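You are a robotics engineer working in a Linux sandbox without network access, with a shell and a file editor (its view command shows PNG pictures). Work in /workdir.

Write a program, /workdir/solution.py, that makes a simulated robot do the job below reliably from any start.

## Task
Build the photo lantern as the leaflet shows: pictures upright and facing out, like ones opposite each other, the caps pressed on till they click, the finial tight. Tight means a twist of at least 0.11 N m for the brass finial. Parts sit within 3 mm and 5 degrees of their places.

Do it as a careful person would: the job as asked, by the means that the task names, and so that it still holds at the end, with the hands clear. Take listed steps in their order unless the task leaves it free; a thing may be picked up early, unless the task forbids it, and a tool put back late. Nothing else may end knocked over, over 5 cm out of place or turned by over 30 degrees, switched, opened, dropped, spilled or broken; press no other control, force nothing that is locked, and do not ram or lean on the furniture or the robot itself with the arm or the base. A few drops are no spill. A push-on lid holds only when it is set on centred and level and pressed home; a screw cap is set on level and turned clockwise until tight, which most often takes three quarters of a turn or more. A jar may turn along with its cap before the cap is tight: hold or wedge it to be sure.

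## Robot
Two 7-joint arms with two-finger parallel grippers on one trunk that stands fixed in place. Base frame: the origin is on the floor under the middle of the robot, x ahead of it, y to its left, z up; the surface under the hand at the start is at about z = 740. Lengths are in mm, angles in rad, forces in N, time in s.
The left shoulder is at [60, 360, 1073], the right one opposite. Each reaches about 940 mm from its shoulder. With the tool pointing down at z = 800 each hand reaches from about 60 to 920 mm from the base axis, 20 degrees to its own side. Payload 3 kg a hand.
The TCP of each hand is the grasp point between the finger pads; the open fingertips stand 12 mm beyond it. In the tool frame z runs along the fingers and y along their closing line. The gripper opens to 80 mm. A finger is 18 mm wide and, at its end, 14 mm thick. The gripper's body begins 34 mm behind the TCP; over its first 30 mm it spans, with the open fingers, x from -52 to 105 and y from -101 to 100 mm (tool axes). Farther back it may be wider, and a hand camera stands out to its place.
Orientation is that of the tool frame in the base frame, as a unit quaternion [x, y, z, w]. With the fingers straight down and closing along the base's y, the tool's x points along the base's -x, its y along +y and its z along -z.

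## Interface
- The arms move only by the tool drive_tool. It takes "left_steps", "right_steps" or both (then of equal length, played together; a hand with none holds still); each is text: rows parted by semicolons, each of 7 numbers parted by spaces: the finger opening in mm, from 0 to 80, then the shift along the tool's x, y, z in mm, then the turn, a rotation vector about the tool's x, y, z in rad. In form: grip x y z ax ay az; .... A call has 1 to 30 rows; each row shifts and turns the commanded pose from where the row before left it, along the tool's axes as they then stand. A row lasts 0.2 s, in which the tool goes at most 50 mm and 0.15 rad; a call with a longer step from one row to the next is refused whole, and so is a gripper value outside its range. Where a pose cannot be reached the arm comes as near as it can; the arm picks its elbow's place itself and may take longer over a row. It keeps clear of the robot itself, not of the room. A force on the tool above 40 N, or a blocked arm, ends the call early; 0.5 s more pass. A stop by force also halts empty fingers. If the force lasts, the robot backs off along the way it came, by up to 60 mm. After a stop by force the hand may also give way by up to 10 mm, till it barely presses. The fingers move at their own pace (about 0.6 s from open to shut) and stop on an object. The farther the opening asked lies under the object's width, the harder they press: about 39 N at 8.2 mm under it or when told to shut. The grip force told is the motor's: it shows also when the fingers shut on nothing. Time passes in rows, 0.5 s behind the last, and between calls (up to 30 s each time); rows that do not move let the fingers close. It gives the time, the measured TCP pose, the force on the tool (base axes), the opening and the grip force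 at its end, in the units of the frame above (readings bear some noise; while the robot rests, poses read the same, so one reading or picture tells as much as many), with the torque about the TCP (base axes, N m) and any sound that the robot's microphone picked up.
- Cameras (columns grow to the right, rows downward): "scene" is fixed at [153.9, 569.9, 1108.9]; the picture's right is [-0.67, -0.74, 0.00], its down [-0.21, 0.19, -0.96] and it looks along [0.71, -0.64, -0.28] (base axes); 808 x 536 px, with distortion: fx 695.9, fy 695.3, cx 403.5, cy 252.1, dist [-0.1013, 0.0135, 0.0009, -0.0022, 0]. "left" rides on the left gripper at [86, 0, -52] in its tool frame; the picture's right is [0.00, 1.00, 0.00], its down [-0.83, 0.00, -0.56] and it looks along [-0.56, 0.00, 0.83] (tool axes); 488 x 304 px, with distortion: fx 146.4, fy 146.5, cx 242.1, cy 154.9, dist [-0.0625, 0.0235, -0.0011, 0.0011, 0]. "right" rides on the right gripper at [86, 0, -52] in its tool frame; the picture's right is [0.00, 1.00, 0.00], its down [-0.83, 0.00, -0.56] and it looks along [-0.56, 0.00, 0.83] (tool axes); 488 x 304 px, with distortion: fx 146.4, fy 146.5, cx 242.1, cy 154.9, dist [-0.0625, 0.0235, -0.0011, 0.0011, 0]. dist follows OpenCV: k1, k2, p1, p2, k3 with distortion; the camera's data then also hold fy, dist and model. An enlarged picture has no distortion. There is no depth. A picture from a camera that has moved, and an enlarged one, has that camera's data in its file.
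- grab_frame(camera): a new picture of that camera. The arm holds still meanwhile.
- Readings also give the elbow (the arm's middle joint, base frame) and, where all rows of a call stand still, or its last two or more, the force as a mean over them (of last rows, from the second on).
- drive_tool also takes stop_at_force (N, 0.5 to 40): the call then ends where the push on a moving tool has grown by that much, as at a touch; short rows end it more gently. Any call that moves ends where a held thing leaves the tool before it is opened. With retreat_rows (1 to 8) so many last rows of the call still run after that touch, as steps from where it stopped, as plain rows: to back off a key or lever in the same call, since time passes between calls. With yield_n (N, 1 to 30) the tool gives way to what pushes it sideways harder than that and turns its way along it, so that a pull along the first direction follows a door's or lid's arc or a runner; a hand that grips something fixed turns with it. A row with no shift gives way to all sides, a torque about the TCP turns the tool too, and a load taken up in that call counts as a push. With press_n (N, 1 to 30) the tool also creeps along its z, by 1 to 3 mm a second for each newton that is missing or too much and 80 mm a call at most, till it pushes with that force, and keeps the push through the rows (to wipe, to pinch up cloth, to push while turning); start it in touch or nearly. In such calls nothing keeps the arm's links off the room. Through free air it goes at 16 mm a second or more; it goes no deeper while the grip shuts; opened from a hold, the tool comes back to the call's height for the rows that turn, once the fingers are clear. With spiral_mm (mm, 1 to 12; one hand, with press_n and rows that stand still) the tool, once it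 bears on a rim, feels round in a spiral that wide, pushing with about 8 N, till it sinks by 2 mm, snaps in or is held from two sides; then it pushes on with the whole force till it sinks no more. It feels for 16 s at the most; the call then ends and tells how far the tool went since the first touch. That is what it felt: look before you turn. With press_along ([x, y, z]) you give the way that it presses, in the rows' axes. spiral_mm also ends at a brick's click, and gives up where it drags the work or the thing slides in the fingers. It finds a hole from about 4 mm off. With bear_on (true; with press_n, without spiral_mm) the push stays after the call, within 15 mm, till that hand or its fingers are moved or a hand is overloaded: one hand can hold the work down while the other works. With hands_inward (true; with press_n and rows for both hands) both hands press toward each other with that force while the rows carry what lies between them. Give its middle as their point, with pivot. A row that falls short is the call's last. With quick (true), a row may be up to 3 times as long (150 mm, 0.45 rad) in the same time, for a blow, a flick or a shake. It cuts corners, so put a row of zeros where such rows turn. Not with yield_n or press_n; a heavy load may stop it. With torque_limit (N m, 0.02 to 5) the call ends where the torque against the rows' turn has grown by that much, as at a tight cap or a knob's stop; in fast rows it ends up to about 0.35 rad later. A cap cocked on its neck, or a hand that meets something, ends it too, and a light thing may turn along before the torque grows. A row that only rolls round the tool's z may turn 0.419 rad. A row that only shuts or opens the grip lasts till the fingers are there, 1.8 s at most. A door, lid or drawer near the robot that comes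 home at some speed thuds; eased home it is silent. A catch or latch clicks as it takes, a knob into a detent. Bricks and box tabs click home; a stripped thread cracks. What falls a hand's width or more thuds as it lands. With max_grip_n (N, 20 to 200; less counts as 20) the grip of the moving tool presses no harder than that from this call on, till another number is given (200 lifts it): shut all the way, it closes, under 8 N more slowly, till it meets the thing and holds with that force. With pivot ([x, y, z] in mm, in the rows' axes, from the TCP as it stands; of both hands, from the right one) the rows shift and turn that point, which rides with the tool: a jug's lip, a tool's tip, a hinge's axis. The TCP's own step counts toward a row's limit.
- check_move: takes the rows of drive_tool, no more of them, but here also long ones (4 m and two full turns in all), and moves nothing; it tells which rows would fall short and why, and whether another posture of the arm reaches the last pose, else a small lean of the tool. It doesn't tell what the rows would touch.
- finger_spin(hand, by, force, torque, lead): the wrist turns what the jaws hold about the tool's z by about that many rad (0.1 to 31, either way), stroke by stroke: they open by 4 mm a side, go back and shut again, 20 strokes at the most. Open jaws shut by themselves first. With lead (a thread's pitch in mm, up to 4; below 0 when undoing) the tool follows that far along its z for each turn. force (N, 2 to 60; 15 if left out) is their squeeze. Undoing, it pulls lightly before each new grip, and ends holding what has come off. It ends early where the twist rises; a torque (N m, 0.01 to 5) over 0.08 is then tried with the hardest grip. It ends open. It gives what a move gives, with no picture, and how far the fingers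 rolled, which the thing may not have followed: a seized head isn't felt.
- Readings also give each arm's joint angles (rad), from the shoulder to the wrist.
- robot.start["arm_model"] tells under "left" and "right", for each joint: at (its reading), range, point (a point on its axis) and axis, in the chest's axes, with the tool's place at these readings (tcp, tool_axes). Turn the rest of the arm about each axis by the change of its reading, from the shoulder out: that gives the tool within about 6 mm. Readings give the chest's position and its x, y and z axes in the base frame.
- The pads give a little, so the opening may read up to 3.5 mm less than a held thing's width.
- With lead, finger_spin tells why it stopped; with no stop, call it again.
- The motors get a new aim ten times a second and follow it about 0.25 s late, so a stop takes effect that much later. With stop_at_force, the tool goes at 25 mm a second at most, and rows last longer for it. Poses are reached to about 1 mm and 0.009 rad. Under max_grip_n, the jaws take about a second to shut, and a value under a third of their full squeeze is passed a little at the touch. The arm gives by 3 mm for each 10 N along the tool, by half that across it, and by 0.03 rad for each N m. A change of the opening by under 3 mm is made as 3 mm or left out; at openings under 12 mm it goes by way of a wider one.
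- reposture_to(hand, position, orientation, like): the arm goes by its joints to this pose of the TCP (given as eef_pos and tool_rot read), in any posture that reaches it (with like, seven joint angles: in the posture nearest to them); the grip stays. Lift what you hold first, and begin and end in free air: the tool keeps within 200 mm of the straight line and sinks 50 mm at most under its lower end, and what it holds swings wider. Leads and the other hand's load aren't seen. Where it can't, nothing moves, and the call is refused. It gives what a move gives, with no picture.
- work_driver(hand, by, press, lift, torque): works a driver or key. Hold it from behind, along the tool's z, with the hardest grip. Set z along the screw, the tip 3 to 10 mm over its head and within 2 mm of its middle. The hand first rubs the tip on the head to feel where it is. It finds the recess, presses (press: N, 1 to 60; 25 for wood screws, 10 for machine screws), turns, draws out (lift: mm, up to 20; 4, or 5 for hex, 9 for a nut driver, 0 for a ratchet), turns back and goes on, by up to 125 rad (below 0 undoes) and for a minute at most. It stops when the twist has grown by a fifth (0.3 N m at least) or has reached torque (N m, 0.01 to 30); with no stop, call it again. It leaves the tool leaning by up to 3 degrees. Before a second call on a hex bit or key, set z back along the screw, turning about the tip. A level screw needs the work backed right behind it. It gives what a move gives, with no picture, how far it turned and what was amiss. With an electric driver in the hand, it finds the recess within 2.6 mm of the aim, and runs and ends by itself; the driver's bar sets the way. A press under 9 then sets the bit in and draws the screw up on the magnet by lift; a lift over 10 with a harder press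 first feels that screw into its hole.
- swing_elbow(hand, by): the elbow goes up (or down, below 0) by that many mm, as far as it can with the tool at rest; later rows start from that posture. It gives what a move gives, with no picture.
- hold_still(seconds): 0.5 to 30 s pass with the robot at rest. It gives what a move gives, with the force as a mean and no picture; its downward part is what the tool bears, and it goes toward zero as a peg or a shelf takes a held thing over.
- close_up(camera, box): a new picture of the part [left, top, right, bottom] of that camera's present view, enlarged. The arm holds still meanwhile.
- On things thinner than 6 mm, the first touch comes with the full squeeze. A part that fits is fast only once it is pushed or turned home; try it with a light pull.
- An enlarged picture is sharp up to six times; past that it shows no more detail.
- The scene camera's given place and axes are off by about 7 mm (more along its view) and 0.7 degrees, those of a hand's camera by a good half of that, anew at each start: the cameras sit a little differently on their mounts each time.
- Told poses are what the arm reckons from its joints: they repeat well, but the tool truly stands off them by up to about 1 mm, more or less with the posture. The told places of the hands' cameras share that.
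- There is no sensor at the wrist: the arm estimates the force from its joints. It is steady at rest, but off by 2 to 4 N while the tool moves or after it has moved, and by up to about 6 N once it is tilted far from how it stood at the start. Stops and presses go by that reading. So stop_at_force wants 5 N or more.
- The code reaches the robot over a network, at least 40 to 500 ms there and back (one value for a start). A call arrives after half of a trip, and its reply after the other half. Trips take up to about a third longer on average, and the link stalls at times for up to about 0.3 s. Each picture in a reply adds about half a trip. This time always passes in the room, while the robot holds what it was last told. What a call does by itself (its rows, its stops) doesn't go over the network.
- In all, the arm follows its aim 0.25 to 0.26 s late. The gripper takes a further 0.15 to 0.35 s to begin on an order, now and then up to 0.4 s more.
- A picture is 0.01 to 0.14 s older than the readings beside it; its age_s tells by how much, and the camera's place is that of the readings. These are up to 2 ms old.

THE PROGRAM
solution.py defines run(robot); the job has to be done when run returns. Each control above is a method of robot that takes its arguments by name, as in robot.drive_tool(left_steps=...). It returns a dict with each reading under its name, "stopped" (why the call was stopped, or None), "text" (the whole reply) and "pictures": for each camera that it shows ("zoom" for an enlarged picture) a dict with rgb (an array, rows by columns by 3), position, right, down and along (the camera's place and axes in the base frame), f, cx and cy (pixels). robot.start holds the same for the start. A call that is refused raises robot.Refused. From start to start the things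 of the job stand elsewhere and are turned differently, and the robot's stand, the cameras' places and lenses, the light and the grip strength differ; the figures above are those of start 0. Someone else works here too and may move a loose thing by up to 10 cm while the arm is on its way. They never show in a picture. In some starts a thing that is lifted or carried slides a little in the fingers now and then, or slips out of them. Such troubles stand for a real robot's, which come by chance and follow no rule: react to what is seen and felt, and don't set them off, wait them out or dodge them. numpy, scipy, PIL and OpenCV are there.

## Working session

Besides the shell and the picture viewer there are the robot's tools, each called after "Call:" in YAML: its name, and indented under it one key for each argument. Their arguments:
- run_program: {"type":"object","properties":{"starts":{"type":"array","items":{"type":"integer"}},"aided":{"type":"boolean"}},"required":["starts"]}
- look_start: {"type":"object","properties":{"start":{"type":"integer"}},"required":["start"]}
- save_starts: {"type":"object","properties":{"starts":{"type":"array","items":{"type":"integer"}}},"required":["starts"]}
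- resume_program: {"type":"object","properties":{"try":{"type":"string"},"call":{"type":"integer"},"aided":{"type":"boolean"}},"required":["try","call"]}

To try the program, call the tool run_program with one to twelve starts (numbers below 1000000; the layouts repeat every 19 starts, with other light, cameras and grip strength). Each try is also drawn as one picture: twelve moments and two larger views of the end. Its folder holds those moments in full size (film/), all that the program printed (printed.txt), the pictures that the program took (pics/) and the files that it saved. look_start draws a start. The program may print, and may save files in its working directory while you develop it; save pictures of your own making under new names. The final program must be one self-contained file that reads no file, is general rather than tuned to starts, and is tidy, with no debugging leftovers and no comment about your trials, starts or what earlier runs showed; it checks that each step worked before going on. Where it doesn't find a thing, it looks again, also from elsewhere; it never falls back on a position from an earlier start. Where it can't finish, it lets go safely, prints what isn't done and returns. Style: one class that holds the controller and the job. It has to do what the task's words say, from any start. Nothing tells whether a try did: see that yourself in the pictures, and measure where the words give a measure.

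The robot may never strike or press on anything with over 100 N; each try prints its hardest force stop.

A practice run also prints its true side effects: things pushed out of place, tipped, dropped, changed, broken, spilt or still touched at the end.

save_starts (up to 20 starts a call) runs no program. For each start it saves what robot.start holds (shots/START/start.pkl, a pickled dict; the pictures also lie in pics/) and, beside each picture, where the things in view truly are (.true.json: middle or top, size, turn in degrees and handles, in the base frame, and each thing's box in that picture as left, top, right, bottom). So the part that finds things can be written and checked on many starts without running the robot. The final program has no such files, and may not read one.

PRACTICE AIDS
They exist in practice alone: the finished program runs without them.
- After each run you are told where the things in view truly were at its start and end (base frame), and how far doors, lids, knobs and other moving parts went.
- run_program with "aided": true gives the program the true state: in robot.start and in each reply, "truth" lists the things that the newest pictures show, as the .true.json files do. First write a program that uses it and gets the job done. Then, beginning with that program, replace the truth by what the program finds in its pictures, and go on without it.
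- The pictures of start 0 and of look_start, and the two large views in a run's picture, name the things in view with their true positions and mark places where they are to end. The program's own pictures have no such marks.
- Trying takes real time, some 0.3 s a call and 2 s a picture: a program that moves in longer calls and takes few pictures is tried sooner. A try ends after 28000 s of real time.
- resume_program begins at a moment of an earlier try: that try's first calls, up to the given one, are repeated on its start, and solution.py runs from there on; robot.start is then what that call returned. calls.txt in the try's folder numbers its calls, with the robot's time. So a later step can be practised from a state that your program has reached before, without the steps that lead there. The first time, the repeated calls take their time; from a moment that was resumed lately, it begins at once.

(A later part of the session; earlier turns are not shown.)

```bash
cd /workdir/dev; sed -n 1,400p p5_job.py
```

```text
# ---------------------------------------------------------------- the job

def part(count, seats, entry, height, width, folds, yaws=(0,), spots=((0, 0, 0),), spare=14, tilt=50, score=0.6,
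         rest=2.3, waist=None, topple=5, skew=90):
    """A kind of part.

    entry, rest: how far over its seat it first meets the lantern, and at most comes to rest.
    height, spots, yaws, tilt: where and how it is held; waist, skew: where, and how far askew, once it has fallen.
    folds: into how many like turns it falls. topple: from what lean it drops back on its foot.
    """
    return Record(**locals())


SIDES = [upright(0, 0, DECK, k * 90 * DEG) @ pose((-ROD, 0, 0)) for k in range(4)]
PANE = dict(entry=POST_TOP - DECK, height=84.5, width=2.4, folds=1, yaws=(90, -90), spare=10, score=0.55,
            spots=[(0, 0, 0), (0, -18, 0), (0, 18, 0)])
KIT = {
    "base": part(1, [], 0, POST_TOP + 13, 5, 1, yaws=range(0, 360, 30), tilt=15, score=0.4),
    "light": part(1, [pose((0, 0, DECK))], 7.3, 20.5, 37.8, 24, waist=13, topple=55),
    "tube": part(1, [pose((0, 0, DECK))], 7.3, 62, 56, 24, score=0.4, waist=55, topple=10),
    "post": part(4, [pose((*at, POCKET_FLOOR)) for at in CORNERS], ROD_TOP - POCKET_FLOOR, 86, 18, 4, score=0.9,
                 waist=72, topple=3, skew=30),
    "dog": part(2, SIDES, **PANE),
    "hills": part(2, SIDES, **PANE),
    "frame": part(1, [pose((0, 0, POST_TOP))], ROD_TOP - POST_TOP, 6.5, 25, 4, yaws=(90, -90), 
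                  spots=[(45.5, 0, 0), (45.5, 0, 6.5)]),
    "cap": part(4, [pose((*at, FRAME_TOP)) for at in CORNERS], ROD_TOP - FRAME_TOP, 14.5, 14.8, 24, rest=3.0,
                waist=9, topple=15),
    "roof": part(1, [pose((0, 0, FRAME_TOP - 7))], 7, 43.5, 21.6, 4, yaws=range(0, 90, 15), waist=41,
                 topple=50, skew=-1),
    "finial": part(1, [pose((0, 0, NECK_TOP))], 8.2, 13.5, 24, 24, tilt=0, rest=7.2, waist=8, topple=38),
}
STEPS = ("light", "tube", "post", "dog", "hills", "frame", "cap", "roof", "finial")
PANES = ("dog", "hills")
TWO_ENDED = ("post", "tube")
HOLDERS = {"rail": PANES, "board": ("post",)}
FULL_STRETCH = 712.0
AWKWARD, OUT_OF_REACH = 12.0, 1000.0
MOUNT_SPREAD = np.array([4, 4, 6, 0.005, 0.005, 0.005])
SCENE_SPREAD = np.array([16, 16, 16, 0.012, 0.012, 0.012])
POSE_SPREAD = np.array([0.3, 0.3, 0.3, 0.0007, 0.0007, 0.0007])
AIM_SCATTER = np.diag([0.4, 0.4, 0.4, 0.003, 0.003, 0.003]) ** 2
STILL = np.zeros(6)
Setback = RuntimeError


def item(kind, T):
    """A thing on the bench. Once built in, seat is its pose on the base and fast tells that it needs no more;
    a doubtful one needs a close look."""
    return Record(kind=kind, T=T, seat=None, fast=False, doubtful=False)


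def make_plan(cost, hand, thing, take, put, grip):
    """How a thing is moved. take and grip: the tool's pose on it, as it stands and as it is counted once held;
    put: the tool's pose at the goal; origin: where it goes if not into a seat."""
    kit = KIT[thing.kind]
    return Record(cost=cost, hand=hand, thing=thing, take=inv(thing.T) @ take, put=put, grip=grip, hold=inv(grip),
                  seat=None, origin=thing.T, opening=kit.width + kit.spare, widths=(max(kit.width - 5, 0.5), kit.width + 2))


def middle_of(thing):
    return place(thing.T, MIDDLES[thing.kind])


def has_fallen(thing):
    return lean_of(thing.T) > 25 * DEG


class LanternBuilder:
    """Finds the kit, then takes one part after the other, lines it up by eye and seats it by feel."""

    def __init__(self, robot):
        self.robot = robot
        self.state = dict(robot.start)
        self.lenses = {name: dict(picture, rgb=None, size=np.array(picture["rgb"].shape[1::-1]))
                       for name, picture in robot.start["pictures"].items()}
        self.mounts = {name: np.zeros(6) for name in self.lenses}
        self.scene_helps = False
        self.hands = []
        for name, side in (("left", 1), ("right", -1)):
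            shoulder = np.add(robot.start["chest position"], robot.start["arm_model"][name]["point"][1])
            self.hands.append(Record(name=name, side=side, shoulder=shoulder, grip=80.0, load=None, hold=None,
                                     plan=None, calibrated=False))
            self.forget_aim(self.hands[-1])
        self.table = 740.0
        self.things = []
        self.base = None
        self.drawn = set()
        self.heard = ""

    # ------------------------------------------------------------ moving

    def call(self, control, **arguments):
        try:
            reply = getattr(self.robot, control)(**arguments)
        except self.robot.Refused as refusal:
            raise Setback(f"{control} was refused: {refusal}") from refusal
        self.state.update(reply)
        self.heard += str(reply.get("heard", ""))
        for hand in self.hands:
            if hand.load:
                hand.load.T = self.tool(hand) @ hand.hold
        return reply

    def read(self, hand, name):
        return self.state[f"{hand.name}_{name}"]

    def tool(self, hand):
        return pose(self.read(hand, "eef_pos"), Rotation.from_quat(self.read(hand, "tool_rot")).as_rotvec())

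    def forget_aim(self, hand):
        hand.aim, hand.doubt = self.tool(hand), AIM_SCATTER.copy()

    def note_aim(self, hand, aim):
        """The joints stop in small steps round the commanded pose: a Kalman filter keeps track of the latter."""
        carry = np.eye(6)
        carry[:3, 3:] = np.cross(np.eye(3), aim[:3, 3] - hand.aim[:3, 3]).T
        doubt = carry @ hand.doubt @ carry.T + 0.01 * AIM_SCATTER
        T = self.tool(hand)
        miss = np.r_[T[:3, 3] - aim[:3, 3], turn_of(T @ inv(aim))]
        if miss @ np.linalg.solve(doubt + AIM_SCATTER, miss) > 45:
            return self.forget_aim(hand)
        gain = doubt @ np.linalg.inv(doubt + AIM_SCATTER)
        fix = gain @ miss
        hand.aim, hand.doubt = pose(aim[:3, 3] + fix[:3], fix[3:]) @ pose(-aim[:3, 3]) @ aim, doubt - gain @ doubt

    def grips(self, plan):
        """Whether the fingers stand as wide as they do on the plan's thing."""
        return plan.widths[0] < self.read(plan.hand, "width") < plan.widths[1]

    def drive(self, hand, rows, **options):
        """Play rows; gives why they were stopped, or None."""
        for first in range(0, len(rows), 30):
            some = rows[first:first + 30]
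            text = ";".join(" ".join(f"{v:.6f}" for v in (hand.grip, *row)) for row in some)
            stopped = self.call("drive_tool", **{hand.name + "_steps": text}, **options)["stopped"]
            if stopped or "press_n" in options:
                self.forget_aim(hand)
            elif np.any(some):
                self.note_aim(hand, functools.reduce(np.matmul, [pose(row[:3], row[3:]) for row in some], hand.aim))
            if hand.load and not self.grips(hand.plan):
                hand.load, hand.plan.thing.doubtful = None, True
                if hand.plan.seat is not None and self.off_seat(hand.plan, hand.plan.thing.T)[0] < 40:
                    self.leave_in_seat(hand.plan)
                raise Setback(f"the {hand.plan.thing.kind} has slipped out")
            if stopped:
                return stopped
        return None

    def go(self, hand, path, step=45.0, **options):
        """Straight from pose to pose, at most step mm a row."""
        T, rows = hand.aim, []
        for goal in path:
            distance, angle = gap(T, goal)
            n = max(1, math.ceil(distance / step), math.ceil(angle / 0.14))
            shift, turn = (goal[:3, 3] - T[:3, 3]) / n, turn_of(inv(T) @ goal) / n
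            for _ in range(n):
                rows.append((*(shift @ T[:3, :3]), *turn))
                T = pose(shift) @ T @ pose(turn=turn)
        return self.drive(hand, rows + [STILL] * (0 if options else 2), **options)

    def set_grip(self, hand, opening):
        hand.grip = min(80.0, opening)
        self.drive(hand, [STILL] * 2)

    def press(self, hand, force, rows, **options):
        """Push straight down with this force for so many rows."""
        down = [float(v) for v in -UP @ self.tool(hand)[:3, :3]]
        self.drive(hand, [STILL] * rows, press_n=force, press_along=down, **options)

    @staticmethod
    def stretch(hand, T):
        """How far the wrist has to be from the shoulder for this tool pose."""
        away = T[:3, 3] - 207 * T[:3, 2] - hand.shoulder
        along = away @ T[:3, 2]
        return math.hypot(along, np.linalg.norm(away - along * T[:3, 2]) - 88)

    @staticmethod
    def twist(hand, T):
        """The tool's heading, and how far that is from the middle of the last joint's range."""
        away = T[:3, 3] - hand.shoulder
        middle = math.atan2(away[1], away[0]) - hand.side * 45 * DEG
        off = wrap(math.atan2(-T[0, 1], T[1, 1]) - middle)
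        return middle + off, off

    def drawn_in(self, hand, T, limit=FULL_STRETCH - 12):
        """The pose, drawn toward the shoulder as far as the arm's length and the leaflet ask."""
        back = pose((*(5 * unit(hand.shoulder[:2] - T[:2, 3])), 0))
        for _ in range(60):
            if self.stretch(hand, T) < limit and self.nearness(T, hand.grip, self.all_of("leaflet")) > 12:
                break
            T = back @ T
        return T

    def lifted(self, hand, T):
        """The pose, raised till the hand and its load pass over everything on the bench."""
        points = hand_corners(hand.grip)
        if hand.load:
            points = np.vstack([points, place(hand.hold, SKINS[hand.load.kind])])
        tops = [place(thing.T, SKINS[thing.kind])[:, 2].max() for thing in self.lying_about() if thing.kind != "leaflet"]
        return raised(T, max(0.0, max(tops + [self.table + ROD_TOP]) + 18 - place(T, points)[:, 2].min()))

    def raise_elbow(self, hand):
        """An elbow drifts sideways from move to move: swing it back up, so that it keeps off the wall."""
        lift, swivel = self.read(hand, "joint angles")[1:3]
        if abs(swivel) > 0.3 and lift > 0.3 and self.stretch(hand, hand.aim) < FULL_STRETCH - 10:
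            self.call("swing_elbow", hand=hand.name, by=100)
            self.drive(hand, [STILL] * 2)
            self.forget_aim(hand)

    def travel(self, hand, goal):
        """Up, across and down to just over goal, turning the way that the last joint allows."""
        here = hand.aim
        ends = [self.lifted(hand, T) for T in (here, goal)]
        yaws = [self.twist(hand, T)[0] for T in ends]
        first, last = (pose(turn=(0, 0, -yaw))[:3, :3] @ T[:3, :3] for yaw, T in zip(yaws, ends))
        swing = Rotation.from_matrix(first.T @ last).as_rotvec()
        n = 1 + int(max(gap(*ends)[0] / 42, (abs(yaws[1] - yaws[0]) + np.linalg.norm(swing)) / 0.15))
        path = [self.drawn_in(hand, ends[0], FULL_STRETCH)] if gap(here, ends[0])[0] > 1 else []
        for s in np.arange(1, n) / n:
            T = upright(*(ends[0][:3, 3] * (1 - s) + ends[1][:3, 3] * s), yaws[0] * (1 - s) + yaws[1] * s)
            T[:3, :3] = T[:3, :3] @ first @ pose(turn=swing * s)[:3, :3]
            path.append(self.drawn_in(hand, self.lifted(hand, T)))
        path.append(self.drawn_in(hand, ends[1], FULL_STRETCH + 1))
        stopped = self.go(hand, path)
        if stopped:
            raise Setback(f"stopped on the way: {stopped}")
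        if gap(self.tool(hand), path[-1])[0] > 8:
            raise Setback("the arm does not get there")
        self.raise_elbow(hand)

    def park(self, hand):
        rest = tool_pose((470, 330, self.table + 500) if hand.side > 0 else (600, -320, self.table + 400))
        if gap(self.tool(hand), rest)[0] > 20:
            self.travel(hand, rest)

    def other(self, hand):
        return self.hands[hand is self.hands[0]]

    # ------------------------------------------------------------ looking

    def lying_about(self):
        return [thing for thing in self.things if all(thing is not hand.load for hand in self.hands)]

    def snap(self, camera, points, margin=10.0):
        """An enlarged picture that takes in these points."""
        lens = self.lenses[camera]
        hand = next((hand for hand in self.hands if hand.name == camera), None)
        if hand:
            told = self.tool(hand) @ CAMERA_MOUNT
        else:
            told = pose(lens["position"])
            told[:3, :3] = np.array([lens[k] for k in ("right", "down", "along")]).T
        error = pose(self.mounts[camera][:3], self.mounts[camera][3:])
        local = place(inv(told @ error), np.reshape(points, (-1, 3)))
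        depth = np.maximum(local[:, 2:], 20.0)
        ray = np.clip(local[:, :2] / depth, -1.7, 1.7)
        r2 = (ray ** 2).sum(axis=1, keepdims=True)
        pixels = (lens["cx"], lens["cy"]) + lens["f"] * ray * (1 + lens["dist"][0] * r2 + lens["dist"][1] * r2 ** 2)
        border = lens["f"] * margin / depth
        low, high = (np.clip(p, 0, lens["size"]) for p in ((pixels - border).min(axis=0), (pixels + border).max(axis=0)))
        half = lens["size"] / 2 * np.clip(((high - low) / lens["size"]).max(), 1 / 6, 0.62)
        middle = np.clip((low + high) / 2, half, lens["size"] - half)
        picture = self.call("close_up", camera=camera, box=[int(v) for v in (*(middle - half), *(middle + half))])
        view = make_view(picture["pictures"]["zoom"], camera, self.read(hand, "eef_pos") if hand else None)
        view.T = view.told @ error
        view.opening = self.read(hand, "width") if hand else None
        view.hands = [(hand_shape(self.read(h, "width"), h is hand), self.tool(h)) for h in self.hands]
        return view

    def snap_thing(self, camera, thing, margin=10.0):
        return self.snap(camera, place(thing.T, SKINS[thing.kind][::5]), margin)

    def sight(self, view, thing, moves):
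        """A thing as it should show in a view, with whatever may stand in its way."""
        eye, middle = view.T[:3, 3], thing.T[:3, 3]
        line = eye + np.outer(np.linspace(0, 1, 25), middle - eye)
        others = [(SHAPES[other.kind], other.T) for other in self.things if other is not thing
                  and np.linalg.norm(line - other.T[:3, 3], axis=1).min() < 190 and other.kind != "leaflet"]
        return sighting(view, SHAPES[thing.kind], thing.T, moves, others + view.hands)

    def shift_thing(self, thing, T):
        """Note a thing's new pose; what is built on the base goes along with it."""
        if thing is self.base:
            for other in self.things:
                if other.seat is not None:
                    other.T = T @ inv(thing.T) @ other.T
        thing.T = T

    def locate(self, thing, views, reach, turn=0.12, rise=0.0, lean=0.0, **scoring):
        """Fit a thing's pose to views, looking so far round its present one; gives the pose and its support."""
        spans = {0: (reach, reach / 8), 1: (reach, reach / 8)}
        if KIT[thing.kind].folds <= 4 or has_fallen(thing):
            spans[5] = (turn, turn / 4)
        if rise > 2:
            spans[2] = (rise, rise / 4)
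        frame = pose(middle_of(thing)) if has_fallen(thing) else thing.T
        values = {"thing": np.zeros(6)}
        sightings = [self.sight(view, thing, [("thing", frame, 1)]) for view in views]
        vote(sightings, values, "thing", spans, 1.5 * reach + 30 * turn)
        spread = [reach, reach, max(rise, 0.3), lean, 0.03 if thing.kind in PANES else lean, turn if 5 in spans else 0]
        refine(sightings, values, {"thing": np.array(spread)}, (6, 4) * (lean > 0) + (2.5, 1.5, 1.0, 0.7))
        self.judge(sightings, values)
        return moved(sightings[0], values), support_of(sightings, **scoring)

    def judge(self, sightings, values):
        return support_of(sightings)

    def survey(self, attempt=0, masked=None):
        """Colour plans of the bench, from both sides, by the hands that are free.

        The masked things are left out of them: by default the lantern's parts and the hands' loads.
        """
        free = [hand for hand in self.hands if not hand.load]
        masked = masked or [thing for thing in self.things
                            if thing.seat is not None or any(thing is hand.load for hand in self.hands)]
        x, y = ((620, 190), (660, 260), (570, 130))[attempt % 3]
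        plans = []
        for side in (1, -1):
            hand = max(free, key=lambda hand: hand.side * side)
            self.park(self.other(hand))
            hand.grip = 80.0
            across = side * y if hand.side == side else side * 40
            self.travel(hand, tool_pose((x, across, self.table + 290), tilt=12 * DEG))
            views = [self.snap(hand.name, [(ahead, across + aside, self.table + 20)], margin)
                     for ahead, margin in ((650, 135), (880, 135)) for aside in (-250, 0, 230)]
            plans.append(colour_plan(views, self.table, [place(thing.T, SKINS[thing.kind]) for thing in masked]))
        return plans

    def pin_down(self, thing, views):
        """The best fit round a rough pose, begun anew from beside it while the support is poor."""
        rough, best = thing.T, (thing.T, -1.0)
        for yaw in (0, 30, -30) if thing.kind == "post" else (0,):
            for x, y in ((0, 0), (6, 0), (-6, 0), (0, 6), (0, -6)):
                thing.T = rough @ upright(x, y, 0, yaw * DEG)
                fit = self.locate(thing, views, 8, 0.2)
                if fit[1] > best[1] + 0.08:
                    best = fit
                if best[1] > 0.72 or thing.kind in ("cap", "finial"):
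                    return best
        return best

    def find(self, kind, plans, count):
        """Add up to count things of a kind, at the best places in the plans that nothing else takes."""
        views = [view for plan in plans for view in plan.views]
        found = []
        for score, T in propose(plans, kind, count + 6):
            thing = item(kind, T)
            if score > KIT[kind].score and not self.taken(thing, found):
                thing.T, support = self.pin_down(thing, views)
                thing.merit = score + support * (kind not in ("cap", "finial"))
                if (support > 0.5 or kind != "frame") and not self.taken(thing, found):
                    found.append(thing)
        self.things += sorted(found, key=lambda thing: -thing.merit)[:count]

    def taken(self, thing, more):
        """Whether a thing's place is within another one, or behind the leaflet."""
        for other in self.lying_about() + more:
            at = place(inv(other.T), thing.T[:3, 3])
            size = np.abs(SKINS[other.kind][:, :2]).max(axis=0)
            if other.kind == "leaflet":
                if at[0] > -10 and abs(at[1]) < size[1] + 60:
                    return True
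            elif other.kind in KIT and (np.abs(at[:2]) < size * (2 if other.kind == thing.kind else 1) + 6).all():
                return True
        return False

    def find_base(self):
        """Look for the base where it was, then all over the bench; gives the plans that show it."""
        for attempt in range(3):
            plans = self.survey(attempt)
            views = [view for plan in plans for view in plan.views]
            places = [T for score, T in propose(plans, "base", 4) if score > KIT["base"].score or self.base]
            known = self.base and self.base.T
            if self.base:
                places = [known] + [T @ pose(turn=(0, 0, 90 * DEG * round(yaw_of(inv(T) @ known) / (90 * DEG))))
                                    for T in places]
            base, fits = self.base or item("base", np.eye(4)), []
            self.things = [thing for thing in self.things if thing is base or thing.seat is not None
                           or thing.kind not in KIT or any(thing is hand.load for hand in self.hands)]
            for T in places:
                self.shift_thing(base, T)
                fits.append(self.locate(base, views, 8))
            T, support = max(fits, key=lambda fit: fit[1], default=(None, 0))
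            if self.base:
                self.shift_thing(base, T if support > 0.5 else known)
            elif support > 0.5:
                base.T, self.base = T, base
                self.things.append(base)
            if support > 0.5:
                return plans
        raise Setback("the base is not to be seen")

    def find_leaflet(self, plans):
        places = [T for _, T in propose(plans, "leaflet", 6) if T[0, 3] > self.base.T[0, 3] + 50]
        if places and not self.all_of("leaflet"):
            self.things.append(item("leaflet", places[0] @ pose(turn=(0, LEAFLET_LEAN, 0))))

    def take_stock(self):
        """Find the base and every part that is still loose."""
```

```bash
cd /workdir/dev; sed -n 400,790p p5_job.py
```

```text
        """Find the base and every part that is still loose."""
        known = [thing for thing in self.loose(*STEPS) if not thing.doubtful and lean_of(thing.T) < 0.04]
        first = not self.all_of(*STEPS)
        plans = self.find_base()
        for attempt in (1, 2, None) if first else (None,):
            for kind in ("frame", "roof", "tube", "light", "dog", "hills", "post", "finial", "cap"):
                if self.missing(kind):
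                    self.find(kind, plans, self.missing(kind))
            if attempt is None or not any(self.missing(kind) for kind in STEPS):
                break
            plans = self.survey(attempt)
        for thing in self.loose(*RESTS):
            thing.doubtful = not first and not any(
                other.kind == thing.kind and np.linalg.norm(other.T[:3, 3] - thing.T[:3, 3]) < 6 for other in known)
        for holder, kinds in HOLDERS.items():
            held = [thing for thing in self.loose(*kinds) if not thing.doubtful]
            if len(held) == 4 or not self.all_of(holder):
                self.things = [thing for thing in self.things if thing.kind != holder]
                self.things += [item(holder, upright(*thing.T[:3, 3], yaw_of(thing.T))) for thing in held]

    def examine(self, kind, at):
        """Look at a place closely from three sides, and note the thing of this kind that lies there, if any."""
        hand = min(self.hands, key=lambda hand: math.dist(at[:2], hand.shoulder[:2]))
        self.park(self.other(hand))
        hand.grip, views = 80.0, []
        for yaw in math.atan2(*(at - hand.shoulder)[1::-1]) + hand.side * np.array([50, -20, -90]) * DEG:
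            spot = place(upright(*at[:2], self.table, yaw), (-30, 0, 160))
            self.travel(hand, self.drawn_in(hand, tool_pose(spot, yaw)))
            views.append(self.snap(hand.name, (*at[:2], self.table + 20), np.ptp(SKINS[kind], axis=0).max() / 2 + 22))
        thing = self.make_out(kind, at, views)
        if thing and all(math.dist(middle_of(thing), middle_of(other)) > 10 for other in self.all_of(*STEPS)):
            self.things.append(thing)

    def make_out(self, kind, at, views):
        """Try the ways that a thing rests on the table or a holder, then propped up; None if none fits."""
        def fit(T, reach, rise):
            return self.locate(item(kind, T), views, reach, 0.2, rise, lean=0.1, unseen=50)

        best = (None, 0.52)
        for floors, leans in (((0, 12), RESTS[kind][1]), ((0,), (12, 25, 45, 65, 78))):
            fits = [fit(upright(*at[:2], self.table + floor, yaw * DEG) @ resting(kind, lean), 16, 2)
                    for floor, lean in itertools.product(floors, leans)
                    for yaw in range(0, 360 if lean % 180 else 90 if KIT[kind].folds <= 4 else 1, 22)]
            for T, _ in sorted(fits, key=lambda found: -found[1])[:4]:
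                best = max(best, fit(fit(T, 8, 8)[0], 3, 3), key=lambda found: found[1])
            if best[1] > 0.66:
                break
        return None if best[0] is None else item(kind, best[0])

    def seek(self, kind):
        """Look closely at a kind's doubtful things, and search the bench for its missing ones."""
        doubtful = [thing for thing in self.loose(kind) if thing.doubtful]
        self.things = [thing for thing in self.things if all(thing is not other for other in doubtful)]
        for thing in doubtful:
            self.examine(kind, middle_of(thing))
        tried = []
        for attempt in range(3):
            if not self.missing(kind):
                return
            plans = self.survey(attempt, [thing for thing in self.things if thing.kind not in HOLDERS])
            if kind in PANES:
                self.find(kind, plans, self.missing(kind))
                continue
            places = [found for lean in RESTS[kind][1] for found in propose(plans, kind, 3, fallen_look(kind, lean))]
            for _, T in sorted(places, key=lambda found: -found[0]):
                fresh = all(math.dist(T[:2, 3], at) > 12 for at in tried)
                if self.missing(kind) and fresh and len(tried) < 2 * attempt + 2:
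                    tried.append(T[:2, 3])
                    self.examine(kind, T[:3, 3])

    def all_of(self, *kinds):
        return [thing for thing in self.things if thing.kind in kinds]

    def loose(self, *kinds):
        return [thing for thing in self.lying_about() if thing.kind in kinds and thing.seat is None]

    def standing(self, kind):
        return [thing for thing in self.loose(kind) if not (has_fallen(thing) and KIT[kind].waist)]

    def missing(self, kind):
        return KIT[kind].count - len(self.all_of(kind))

    # ------------------------------------------------------------ learning how the cameras sit

    def calibrate_on_fingers(self, hand):
        sightings = []
        for opening in (40, 80):
            self.set_grip(hand, opening)
            self.call("hold_still", seconds=0.5)
            for side in (1, -1):
                view = self.snap(hand.name, place(self.tool(hand), (0, side * (opening / 2 + 5), 0)), 26)
                sightings.append(sighting(view, finger_marks(view.opening), view.tool, [("mount", view.told, -1)]))
        values = {"mount": np.zeros(6)}
        for s in sightings:
            s.view.T = s.view.told
        vote(sightings, values, "mount", {0: (12.8, 0.8), 1: (12.8, 0.8), 2: (19.5, 1.5)}, 22)
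        refine(sightings, values, {"mount": MOUNT_SPREAD}, (2, 1.5, 1, 0.6))
        if self.judge(sightings, values) < 0.7:
            raise Setback(f"the {hand.name} camera does not show the fingers")
        self.mounts[hand.name] = values["mount"]
        return sightings

    def calibrate_on_base(self, hand, sightings):
        """Views of the base from four sides tell how the camera is turned on its mount."""
        self.park(self.other(hand))
        values, spreads = {"mount": self.mounts[hand.name].copy(), "base": np.zeros(6)}, {"mount": MOUNT_SPREAD}
        spreads["base"] = np.array([3, 3, 3, 0, 0, 0.02])
        sightings, base = list(sightings), self.base.T
        for n, (x, y, yaw, tilt) in enumerate([(-100, 0, 0, 28), (-70, -20, 50, 10), (-40, 30, 0, 0), (-30, 70, -85, 5)]):
            at = base[:3, 3] + (x, y * hand.side, 225)
            self.travel(hand, self.drawn_in(hand, tool_pose(at, yaw * hand.side * DEG, tilt * DEG)))
            views = [self.snap_thing(hand.name, self.base, 4), self.snap(hand.name, base[:3, 3] + 64 * UP, 45)]
            T, support = self.locate(self.base, views, 6, 0.04)
            if support < 0.75 or gap(T, base)[0] > (4 if n else 9):
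                raise Setback("the base has moved")
            base = self.base.T = T if n == 0 else base
            values[n], spreads[n] = np.zeros(6), POSE_SPREAD
            for view in views:
                view.T = view.told
                moves = [("base", base, 1), (n, pose(view.tool[:3, 3]), -1), ("mount", view.told, -1)]
                sightings.append(sighting(view, SHAPES["base"], base, moves, view.hands))
        refine(sightings, values, spreads, (3, 2, 1.5, 1, 0.8))
        self.judge(sightings[-2:], values)
        self.mounts[hand.name] = values["mount"]
        self.base.T = base @ pose(values["base"][:3], values["base"][3:])
        self.table = self.base.T[2, 3]

    def calibrate_scene(self):
        views = [self.snap_thing("scene", self.base, 30)]
        values = {"mount": np.zeros(6)}
        sightings = [self.sight(view, self.base, [("mount", view.told, -1)]) for view in views]
        vote(sightings, values, "mount", {0: (32, 0.8), 1: (32, 0.8)}, 45)
        refine(sightings, values, {"mount": SCENE_SPREAD}, (4, 3, 2, 1.5, 1, 0.7))
        self.mounts["scene"] = values["mount"]
        self.scene_helps = self.judge(sightings, values) > 0.55

    def get_ready(self):
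        """Calibrate what cameras still need it, then find the kit."""
        fresh = [hand for hand in self.hands if not hand.calibrated]
        for hand in fresh:
            self.travel(hand, tool_pose((620, 190 * hand.side, self.table + 290), tilt=12 * DEG))
        fingers = {hand.name: self.calibrate_on_fingers(hand) for hand in fresh}
        if fresh:
            self.find_leaflet(self.find_base())
        for hand in fresh[::-1]:
            self.calibrate_on_base(hand, fingers[hand.name])
            hand.calibrated = True
        self.take_stock()
        if not self.scene_helps and not any(thing.seat is not None for thing in self.things):
            self.park(self.hands[0])
            self.calibrate_scene()

    # ------------------------------------------------------------ choosing a hand and a grip

    @staticmethod
    def nearness(T, opening, things):
        """How near the hand comes to these things on its way straight down to T."""
        back = inv(T)
        points = [place(back @ thing.T, SKINS[thing.kind]) for thing in things
                  if np.linalg.norm(thing.T[:3, 3] - T[:3, 3]) < (700 if thing.kind == "leaflet" else 330)]
        points = np.vstack(points + [np.zeros((0, 3))])
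        near = np.abs(points[:, :2] - (28, 0)) < (100 + 130 * abs(T[2, 0]), 122)
        return box_distance(hand_boxes(opening), points[near.all(axis=1) & (points[:, 2] < 32)], -T[2, :3])

    def clearance(self, T, opening, things):
        """The same, also to the table, the wall on the right and what lies at the bench's left end."""
        x, y, z = place(T, hand_corners(opening)).T
        room = min(z.min() - self.table + 2, y.min() - WORK_Y[0], np.maximum(WORK_Y[1] - y, z - self.table - 90).min())
        return min(room, self.nearness(T, opening, things)) if room > 0 else room

    def strain(self, hand, T, rise):
        """How awkward a tool pose is for the arm, with the way straight up from it; infinite out of reach."""
        stretch = max(self.stretch(hand, raised(T, h)) for h in (0, rise))
        twist = abs(self.twist(hand, T)[1]) / DEG
        if stretch > FULL_STRETCH or twist > 152:
            return math.inf
        return (max(stretch - 685, 0) / 14) ** 2 + (max(twist - 90, 0) / 45) ** 2 + (stretch + twist) / 400

    def easiest_of(self, hand, ways, opening, things, rise):
        """The least awkward of some (cost, tool pose) that keeps clear of things, as (effort, tool pose)."""
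        best = (math.inf, None)
        for cost, tool in sorted(((cost + self.strain(hand, tool, rise), tool) for cost, tool in ways),
                                 key=lambda way: way[0]):
            if cost >= best[0]:
                break
            room = self.clearance(tool, opening, things)
            cost += max(9 - room, 0) ** 2 / 16 if room > 1 else math.inf
            if cost < best[0]:
                best = (cost, tool)
        return best

    def easiest(self, hand, thing, T, grip, rise, leans=(0,)):
        """The least awkward of the like ways to put the tool to a thing at T."""
        kit = KIT[thing.kind]
        things = [other for other in self.things
                  if other is not thing and not (thing is self.base and other.seat is not None)]
        ways = [(abs(lean) * 0.6, T @ pose(turn=(0, 0, 2 * math.pi * k / kit.folds)) @ grip @ pose(turn=(lean * DEG, 0, 0)))
                for lean, k in itertools.product(leans, range(kit.folds))]
        return self.easiest_of(hand, ways, kit.width + kit.spare, things, rise)

    def plan(self, things, goals, spots=None):
        """For each goal and thing, the best free hand and grip to take the thing and put it there."""
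        kit = KIT[things[0].kind]
        spots = spots or kit.spots
        leans = range(-18, 19) if things[0].kind in PANES else (0,)
        plans = [[Record(cost=math.inf) for _ in things] for _ in goals]
        for tilt in sorted(range(-kit.tilt, kit.tilt + 1, 5), key=abs):
            for hand, yaw, spot in itertools.product(self.hands, kit.yaws, spots):
                cost = (tilt / 20) ** 2 + (0.5 if spot != spots[0] else 0)
                grip = raised(tool_pose(spot, yaw * DEG, tilt * DEG), kit.height + finger_depth(tilt) - FINGER_TIP)
                taking = functools.cache(lambda i: self.easiest(hand, things[i], things[i].T, grip, 30, leans))
                for goal, row in zip(goals, plans):
                    if hand.load or cost + 3 >= max(plan.cost for plan in row):
                        continue
                    effort, put = self.easiest(hand, things[0], goal, grip, kit.entry + 10)
                    for i, thing in enumerate(things):
                        if cost + effort + 1.5 < row[i].cost and cost + effort + taking(i)[0] < row[i].cost:
                            row[i] = make_plan(cost + effort + taking(i)[0], hand, thing, taking(i)[1], put, grip)
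        return plans

    def handle(self, thing, goal, spots=None):
        plan = self.plan([thing], [goal], spots)[0][0]
        if plan.cost == math.inf:
            raise Setback(f"no grip reaches the {thing.kind}")
        return plan

    def free_seats(self, kind):
        """The sets of seats that the loose things of a kind may still go to."""
        built = [thing for thing in self.things if thing.seat is not None]
        if kind not in PANES:
            return [[seat for seat in KIT[kind].seats
                     if not any(thing.kind == kind and gap(thing.seat, seat)[0] < 1 for thing in built)]]
        sets = []
        for pair in (SIDES[0::2], SIDES[1::2]):
            there = {i: thing.kind for thing in built if thing.kind in PANES
                     for i, seat in enumerate(pair) if gap(thing.seat, seat)[0] < 1}
            if set(there.values()) <= {kind} and len(there) == sum(thing.kind == kind for thing in built):
                sets.append([seat for i, seat in enumerate(pair) if i not in there])
        return sets

    def share_out(self, kind, seats):
        """Plans that pair the loose things of a kind with these seats: as many as can be, at the least effort."""
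        loose = self.standing(kind)
        if not loose:
            raise Setback(f"no standing {kind} is to be seen")
        plans = self.plan(loose, [self.base.T @ seat for seat in seats])
        for seat, row in zip(seats, plans):
            for plan in row:
                plan.seat, plan.cost = seat, min(plan.cost, OUT_OF_REACH)
        return [plans[i][k] for i, k in zip(*linear_sum_assignment([[plan.cost for plan in row] for row in plans]))]

    def allot(self, kind):
        """The least effort to build in what is loose of a kind, with the plans for that."""
        options = []
        for n, seats in enumerate(self.free_seats(kind)):
            plans = self.share_out(kind, seats)
            later = []
            if kind == "dog" and len(seats) == 2 and self.loose("hills"):
                later = self.share_out("hills", SIDES[1 - n::2])
            options.append((sum(plan.cost for plan in plans + later) + 6 * n, plans + later))
        return min(options, key=lambda option: option[0])

    def choose(self, kind):
        """The plan for the next thing of a kind, once all are within reach: the far seats come first."""
        effort, plans = self.allot(kind)
        if max(plan.cost for plan in plans) > AWKWARD and self.draw_in(kind, effort):
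            effort, plans = self.allot(kind)
        plans = [plan for plan in plans if plan.cost < OUT_OF_REACH and plan.thing.kind == kind]
        if not plans:
            raise Setback(f"no grip reaches the {kind}")
        return max(plans, key=lambda plan: (self.base.T @ plan.seat)[0, 3])

    # ------------------------------------------------------------ taking a part

    def follow(self, plan, views, reach):
        """Look at the thing that is to be taken; gives the tool pose that takes it."""
        thing, before = plan.thing, plan.thing.T @ plan.take
        views.append(self.snap_thing(plan.hand.name, thing, reach + 4))
        T, support = self.locate(thing, views, reach, 0.015 * reach, blind=None)
        if support is None:
            return before
        if support < 0.5:
            thing.doubtful = True
            raise Setback(f"the {thing.kind} is not where it was")
        if thing.kind in PANES:
            top = place(T, (0, 0, KIT[thing.kind].height))
            T = upright(*top[:2], T[2, 3], yaw_of(T))
        self.shift_thing(thing, T)
        return T @ plan.take

    def reach_for(self, plan):
        """Put the open fingers round a thing, looking at it on the way."""
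        hand, thing = plan.hand, plan.thing
        self.park(self.other(hand))
        hand.grip = plan.opening
        goal, views = thing.T @ plan.take, []
        if thing.kind in PANES:
            self.travel(hand, pose(-80 * thing.T[:3, 0]) @ goal)
            goal = self.follow(plan, views, 8)
        self.travel(hand, goal)
        goal = self.follow(plan, views, 4 if views else 8)
        over = place(thing.T, SKINS[thing.kind])[:, 2].max() - goal[2, 3] + 22
        stopped = self.go(hand, [raised(goal, over)], 30)
        if not stopped:
            goal = self.follow(plan, views, 4)
            stopped = self.go(hand, [goal], 12, stop_at_force=9)
        if stopped or gap(self.tool(hand), goal)[0] > 4:
            raise Setback(f"the hand does not get down to the {thing.kind}")

    def grasp(self, plan):
        self.reach_for(plan)
        self.set_grip(plan.hand, 0)
        if not self.grips(plan):
            plan.thing.doubtful = True
            raise Setback(f"the fingers missed the {plan.thing.kind}")

    def take(self, plan):
        hand = plan.hand
        self.grasp(plan)
        hand.load, hand.hold, hand.plan = plan.thing, plan.hold, plan
        if self.go(hand, [raised(hand.aim, 20)], 5):
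            raise Setback(f"the {plan.thing.kind} does not come up")

    def let_go(self, plan):
        hand = plan.hand
        hand.load = None
        self.set_grip(hand, plan.opening if plan.seat is None else KIT[plan.thing.kind].width + 10)
        self.go(hand, [raised(hand.aim, 30)], 15)

    # ------------------------------------------------------------ drawing near what is out of reach

    def free_shifts(self, movers, distance):
        """The shifts of this length toward the robot that some things can make without meeting others."""
        def footprint(things):
            points = np.vstack([place(thing.T, SKINS[thing.kind]) for thing in things])
            return points[points[:, 2] < self.table + 30, :2]

        own = footprint(movers)
        others = KDTree(footprint([thing for thing in self.lying_about() if all(thing is not m for m in movers)]))
        room = min(6.0, others.query(own)[0].min() - 0.5)
        shifts = [distance * np.array([math.cos(a), math.sin(a), 0]) for a in np.arange(120, 241, 30) * DEG]
        return [shift for shift in shifts
                if all(others.query(own + s * shift[:2])[0].min() >= room for s in np.linspace(0.1, 1, 10))]

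    def effort_if(self, kind, movers, shift):
        """The effort for a kind of part if some things stood shifted."""
        poses = [thing.T for thing in movers]
        for thing in movers:
            thing.T = pose(shift) @ thing.T
        effort = self.allot(kind)[0]
        for thing, T in zip(movers, poses):
            thing.T = T
        return effort

    def drag(self, thing, shift):
        """Pull a thing along the bench: the base by a rod, a holder by a part that stands in it."""
        rod = [(*max(CORNERS, key=lambda at: thing.T[:3, :2] @ at @ shift), 0)]
        plan = self.handle(thing, pose(shift) @ thing.T, rod if thing is self.base else None)
        self.grasp(plan)
        self.go(plan.hand, [pose(shift) @ plan.hand.aim], 4, stop_at_force=25)
        self.let_go(plan)
        self.shift_thing(thing, pose(shift) @ thing.T)

    def draw_in(self, kind, effort):
        """Pull a kind's holder or else the base a little nearer, if that eases the reach; tells whether it did."""
        groups = {}
        shoulder = min((hand.shoulder for hand in self.hands), key=lambda at: math.dist(at, self.loose(kind)[0].T[:3, 3]))
        for holder, kinds in HOLDERS.items():
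            if kind in kinds and holder not in self.drawn:
                hardest = max(self.loose(*kinds), key=lambda thing: math.dist(thing.T[:3, 3], shoulder))
                groups[holder] = sorted(self.loose(*kinds), key=lambda thing: gap(thing.T, hardest.T)[0] or math.inf)
                groups[holder] += self.all_of(holder)
        if effort > OUT_OF_REACH - 1 and all(thing.seat is None for thing in self.all_of("frame")):
            groups["base"] = [self.base] + [thing for thing in self.things if thing.seat is not None]
        best = (effort - 4, None, None)
        for distance in (22, 40, 70, 105):
            for name, movers in groups.items():
                if distance <= 40 or name == "base" and best[0] > OUT_OF_REACH - 9:
                    for shift in self.free_shifts(movers, distance):
                        cost = self.effort_if(kind, movers, shift) + 0.1 * distance + 3 * (name == "base")
                        best = min(best, (cost, name, shift), key=lambda option: option[0])
        _, name, shift = best
        if name:
            self.drag(groups[name][0], shift)
            self.drawn.add(name)
            self.take_stock()
        return bool(name)

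    # ------------------------------------------------------------ setting up what has fallen over

    def free_spots(self, hand, thing):
```

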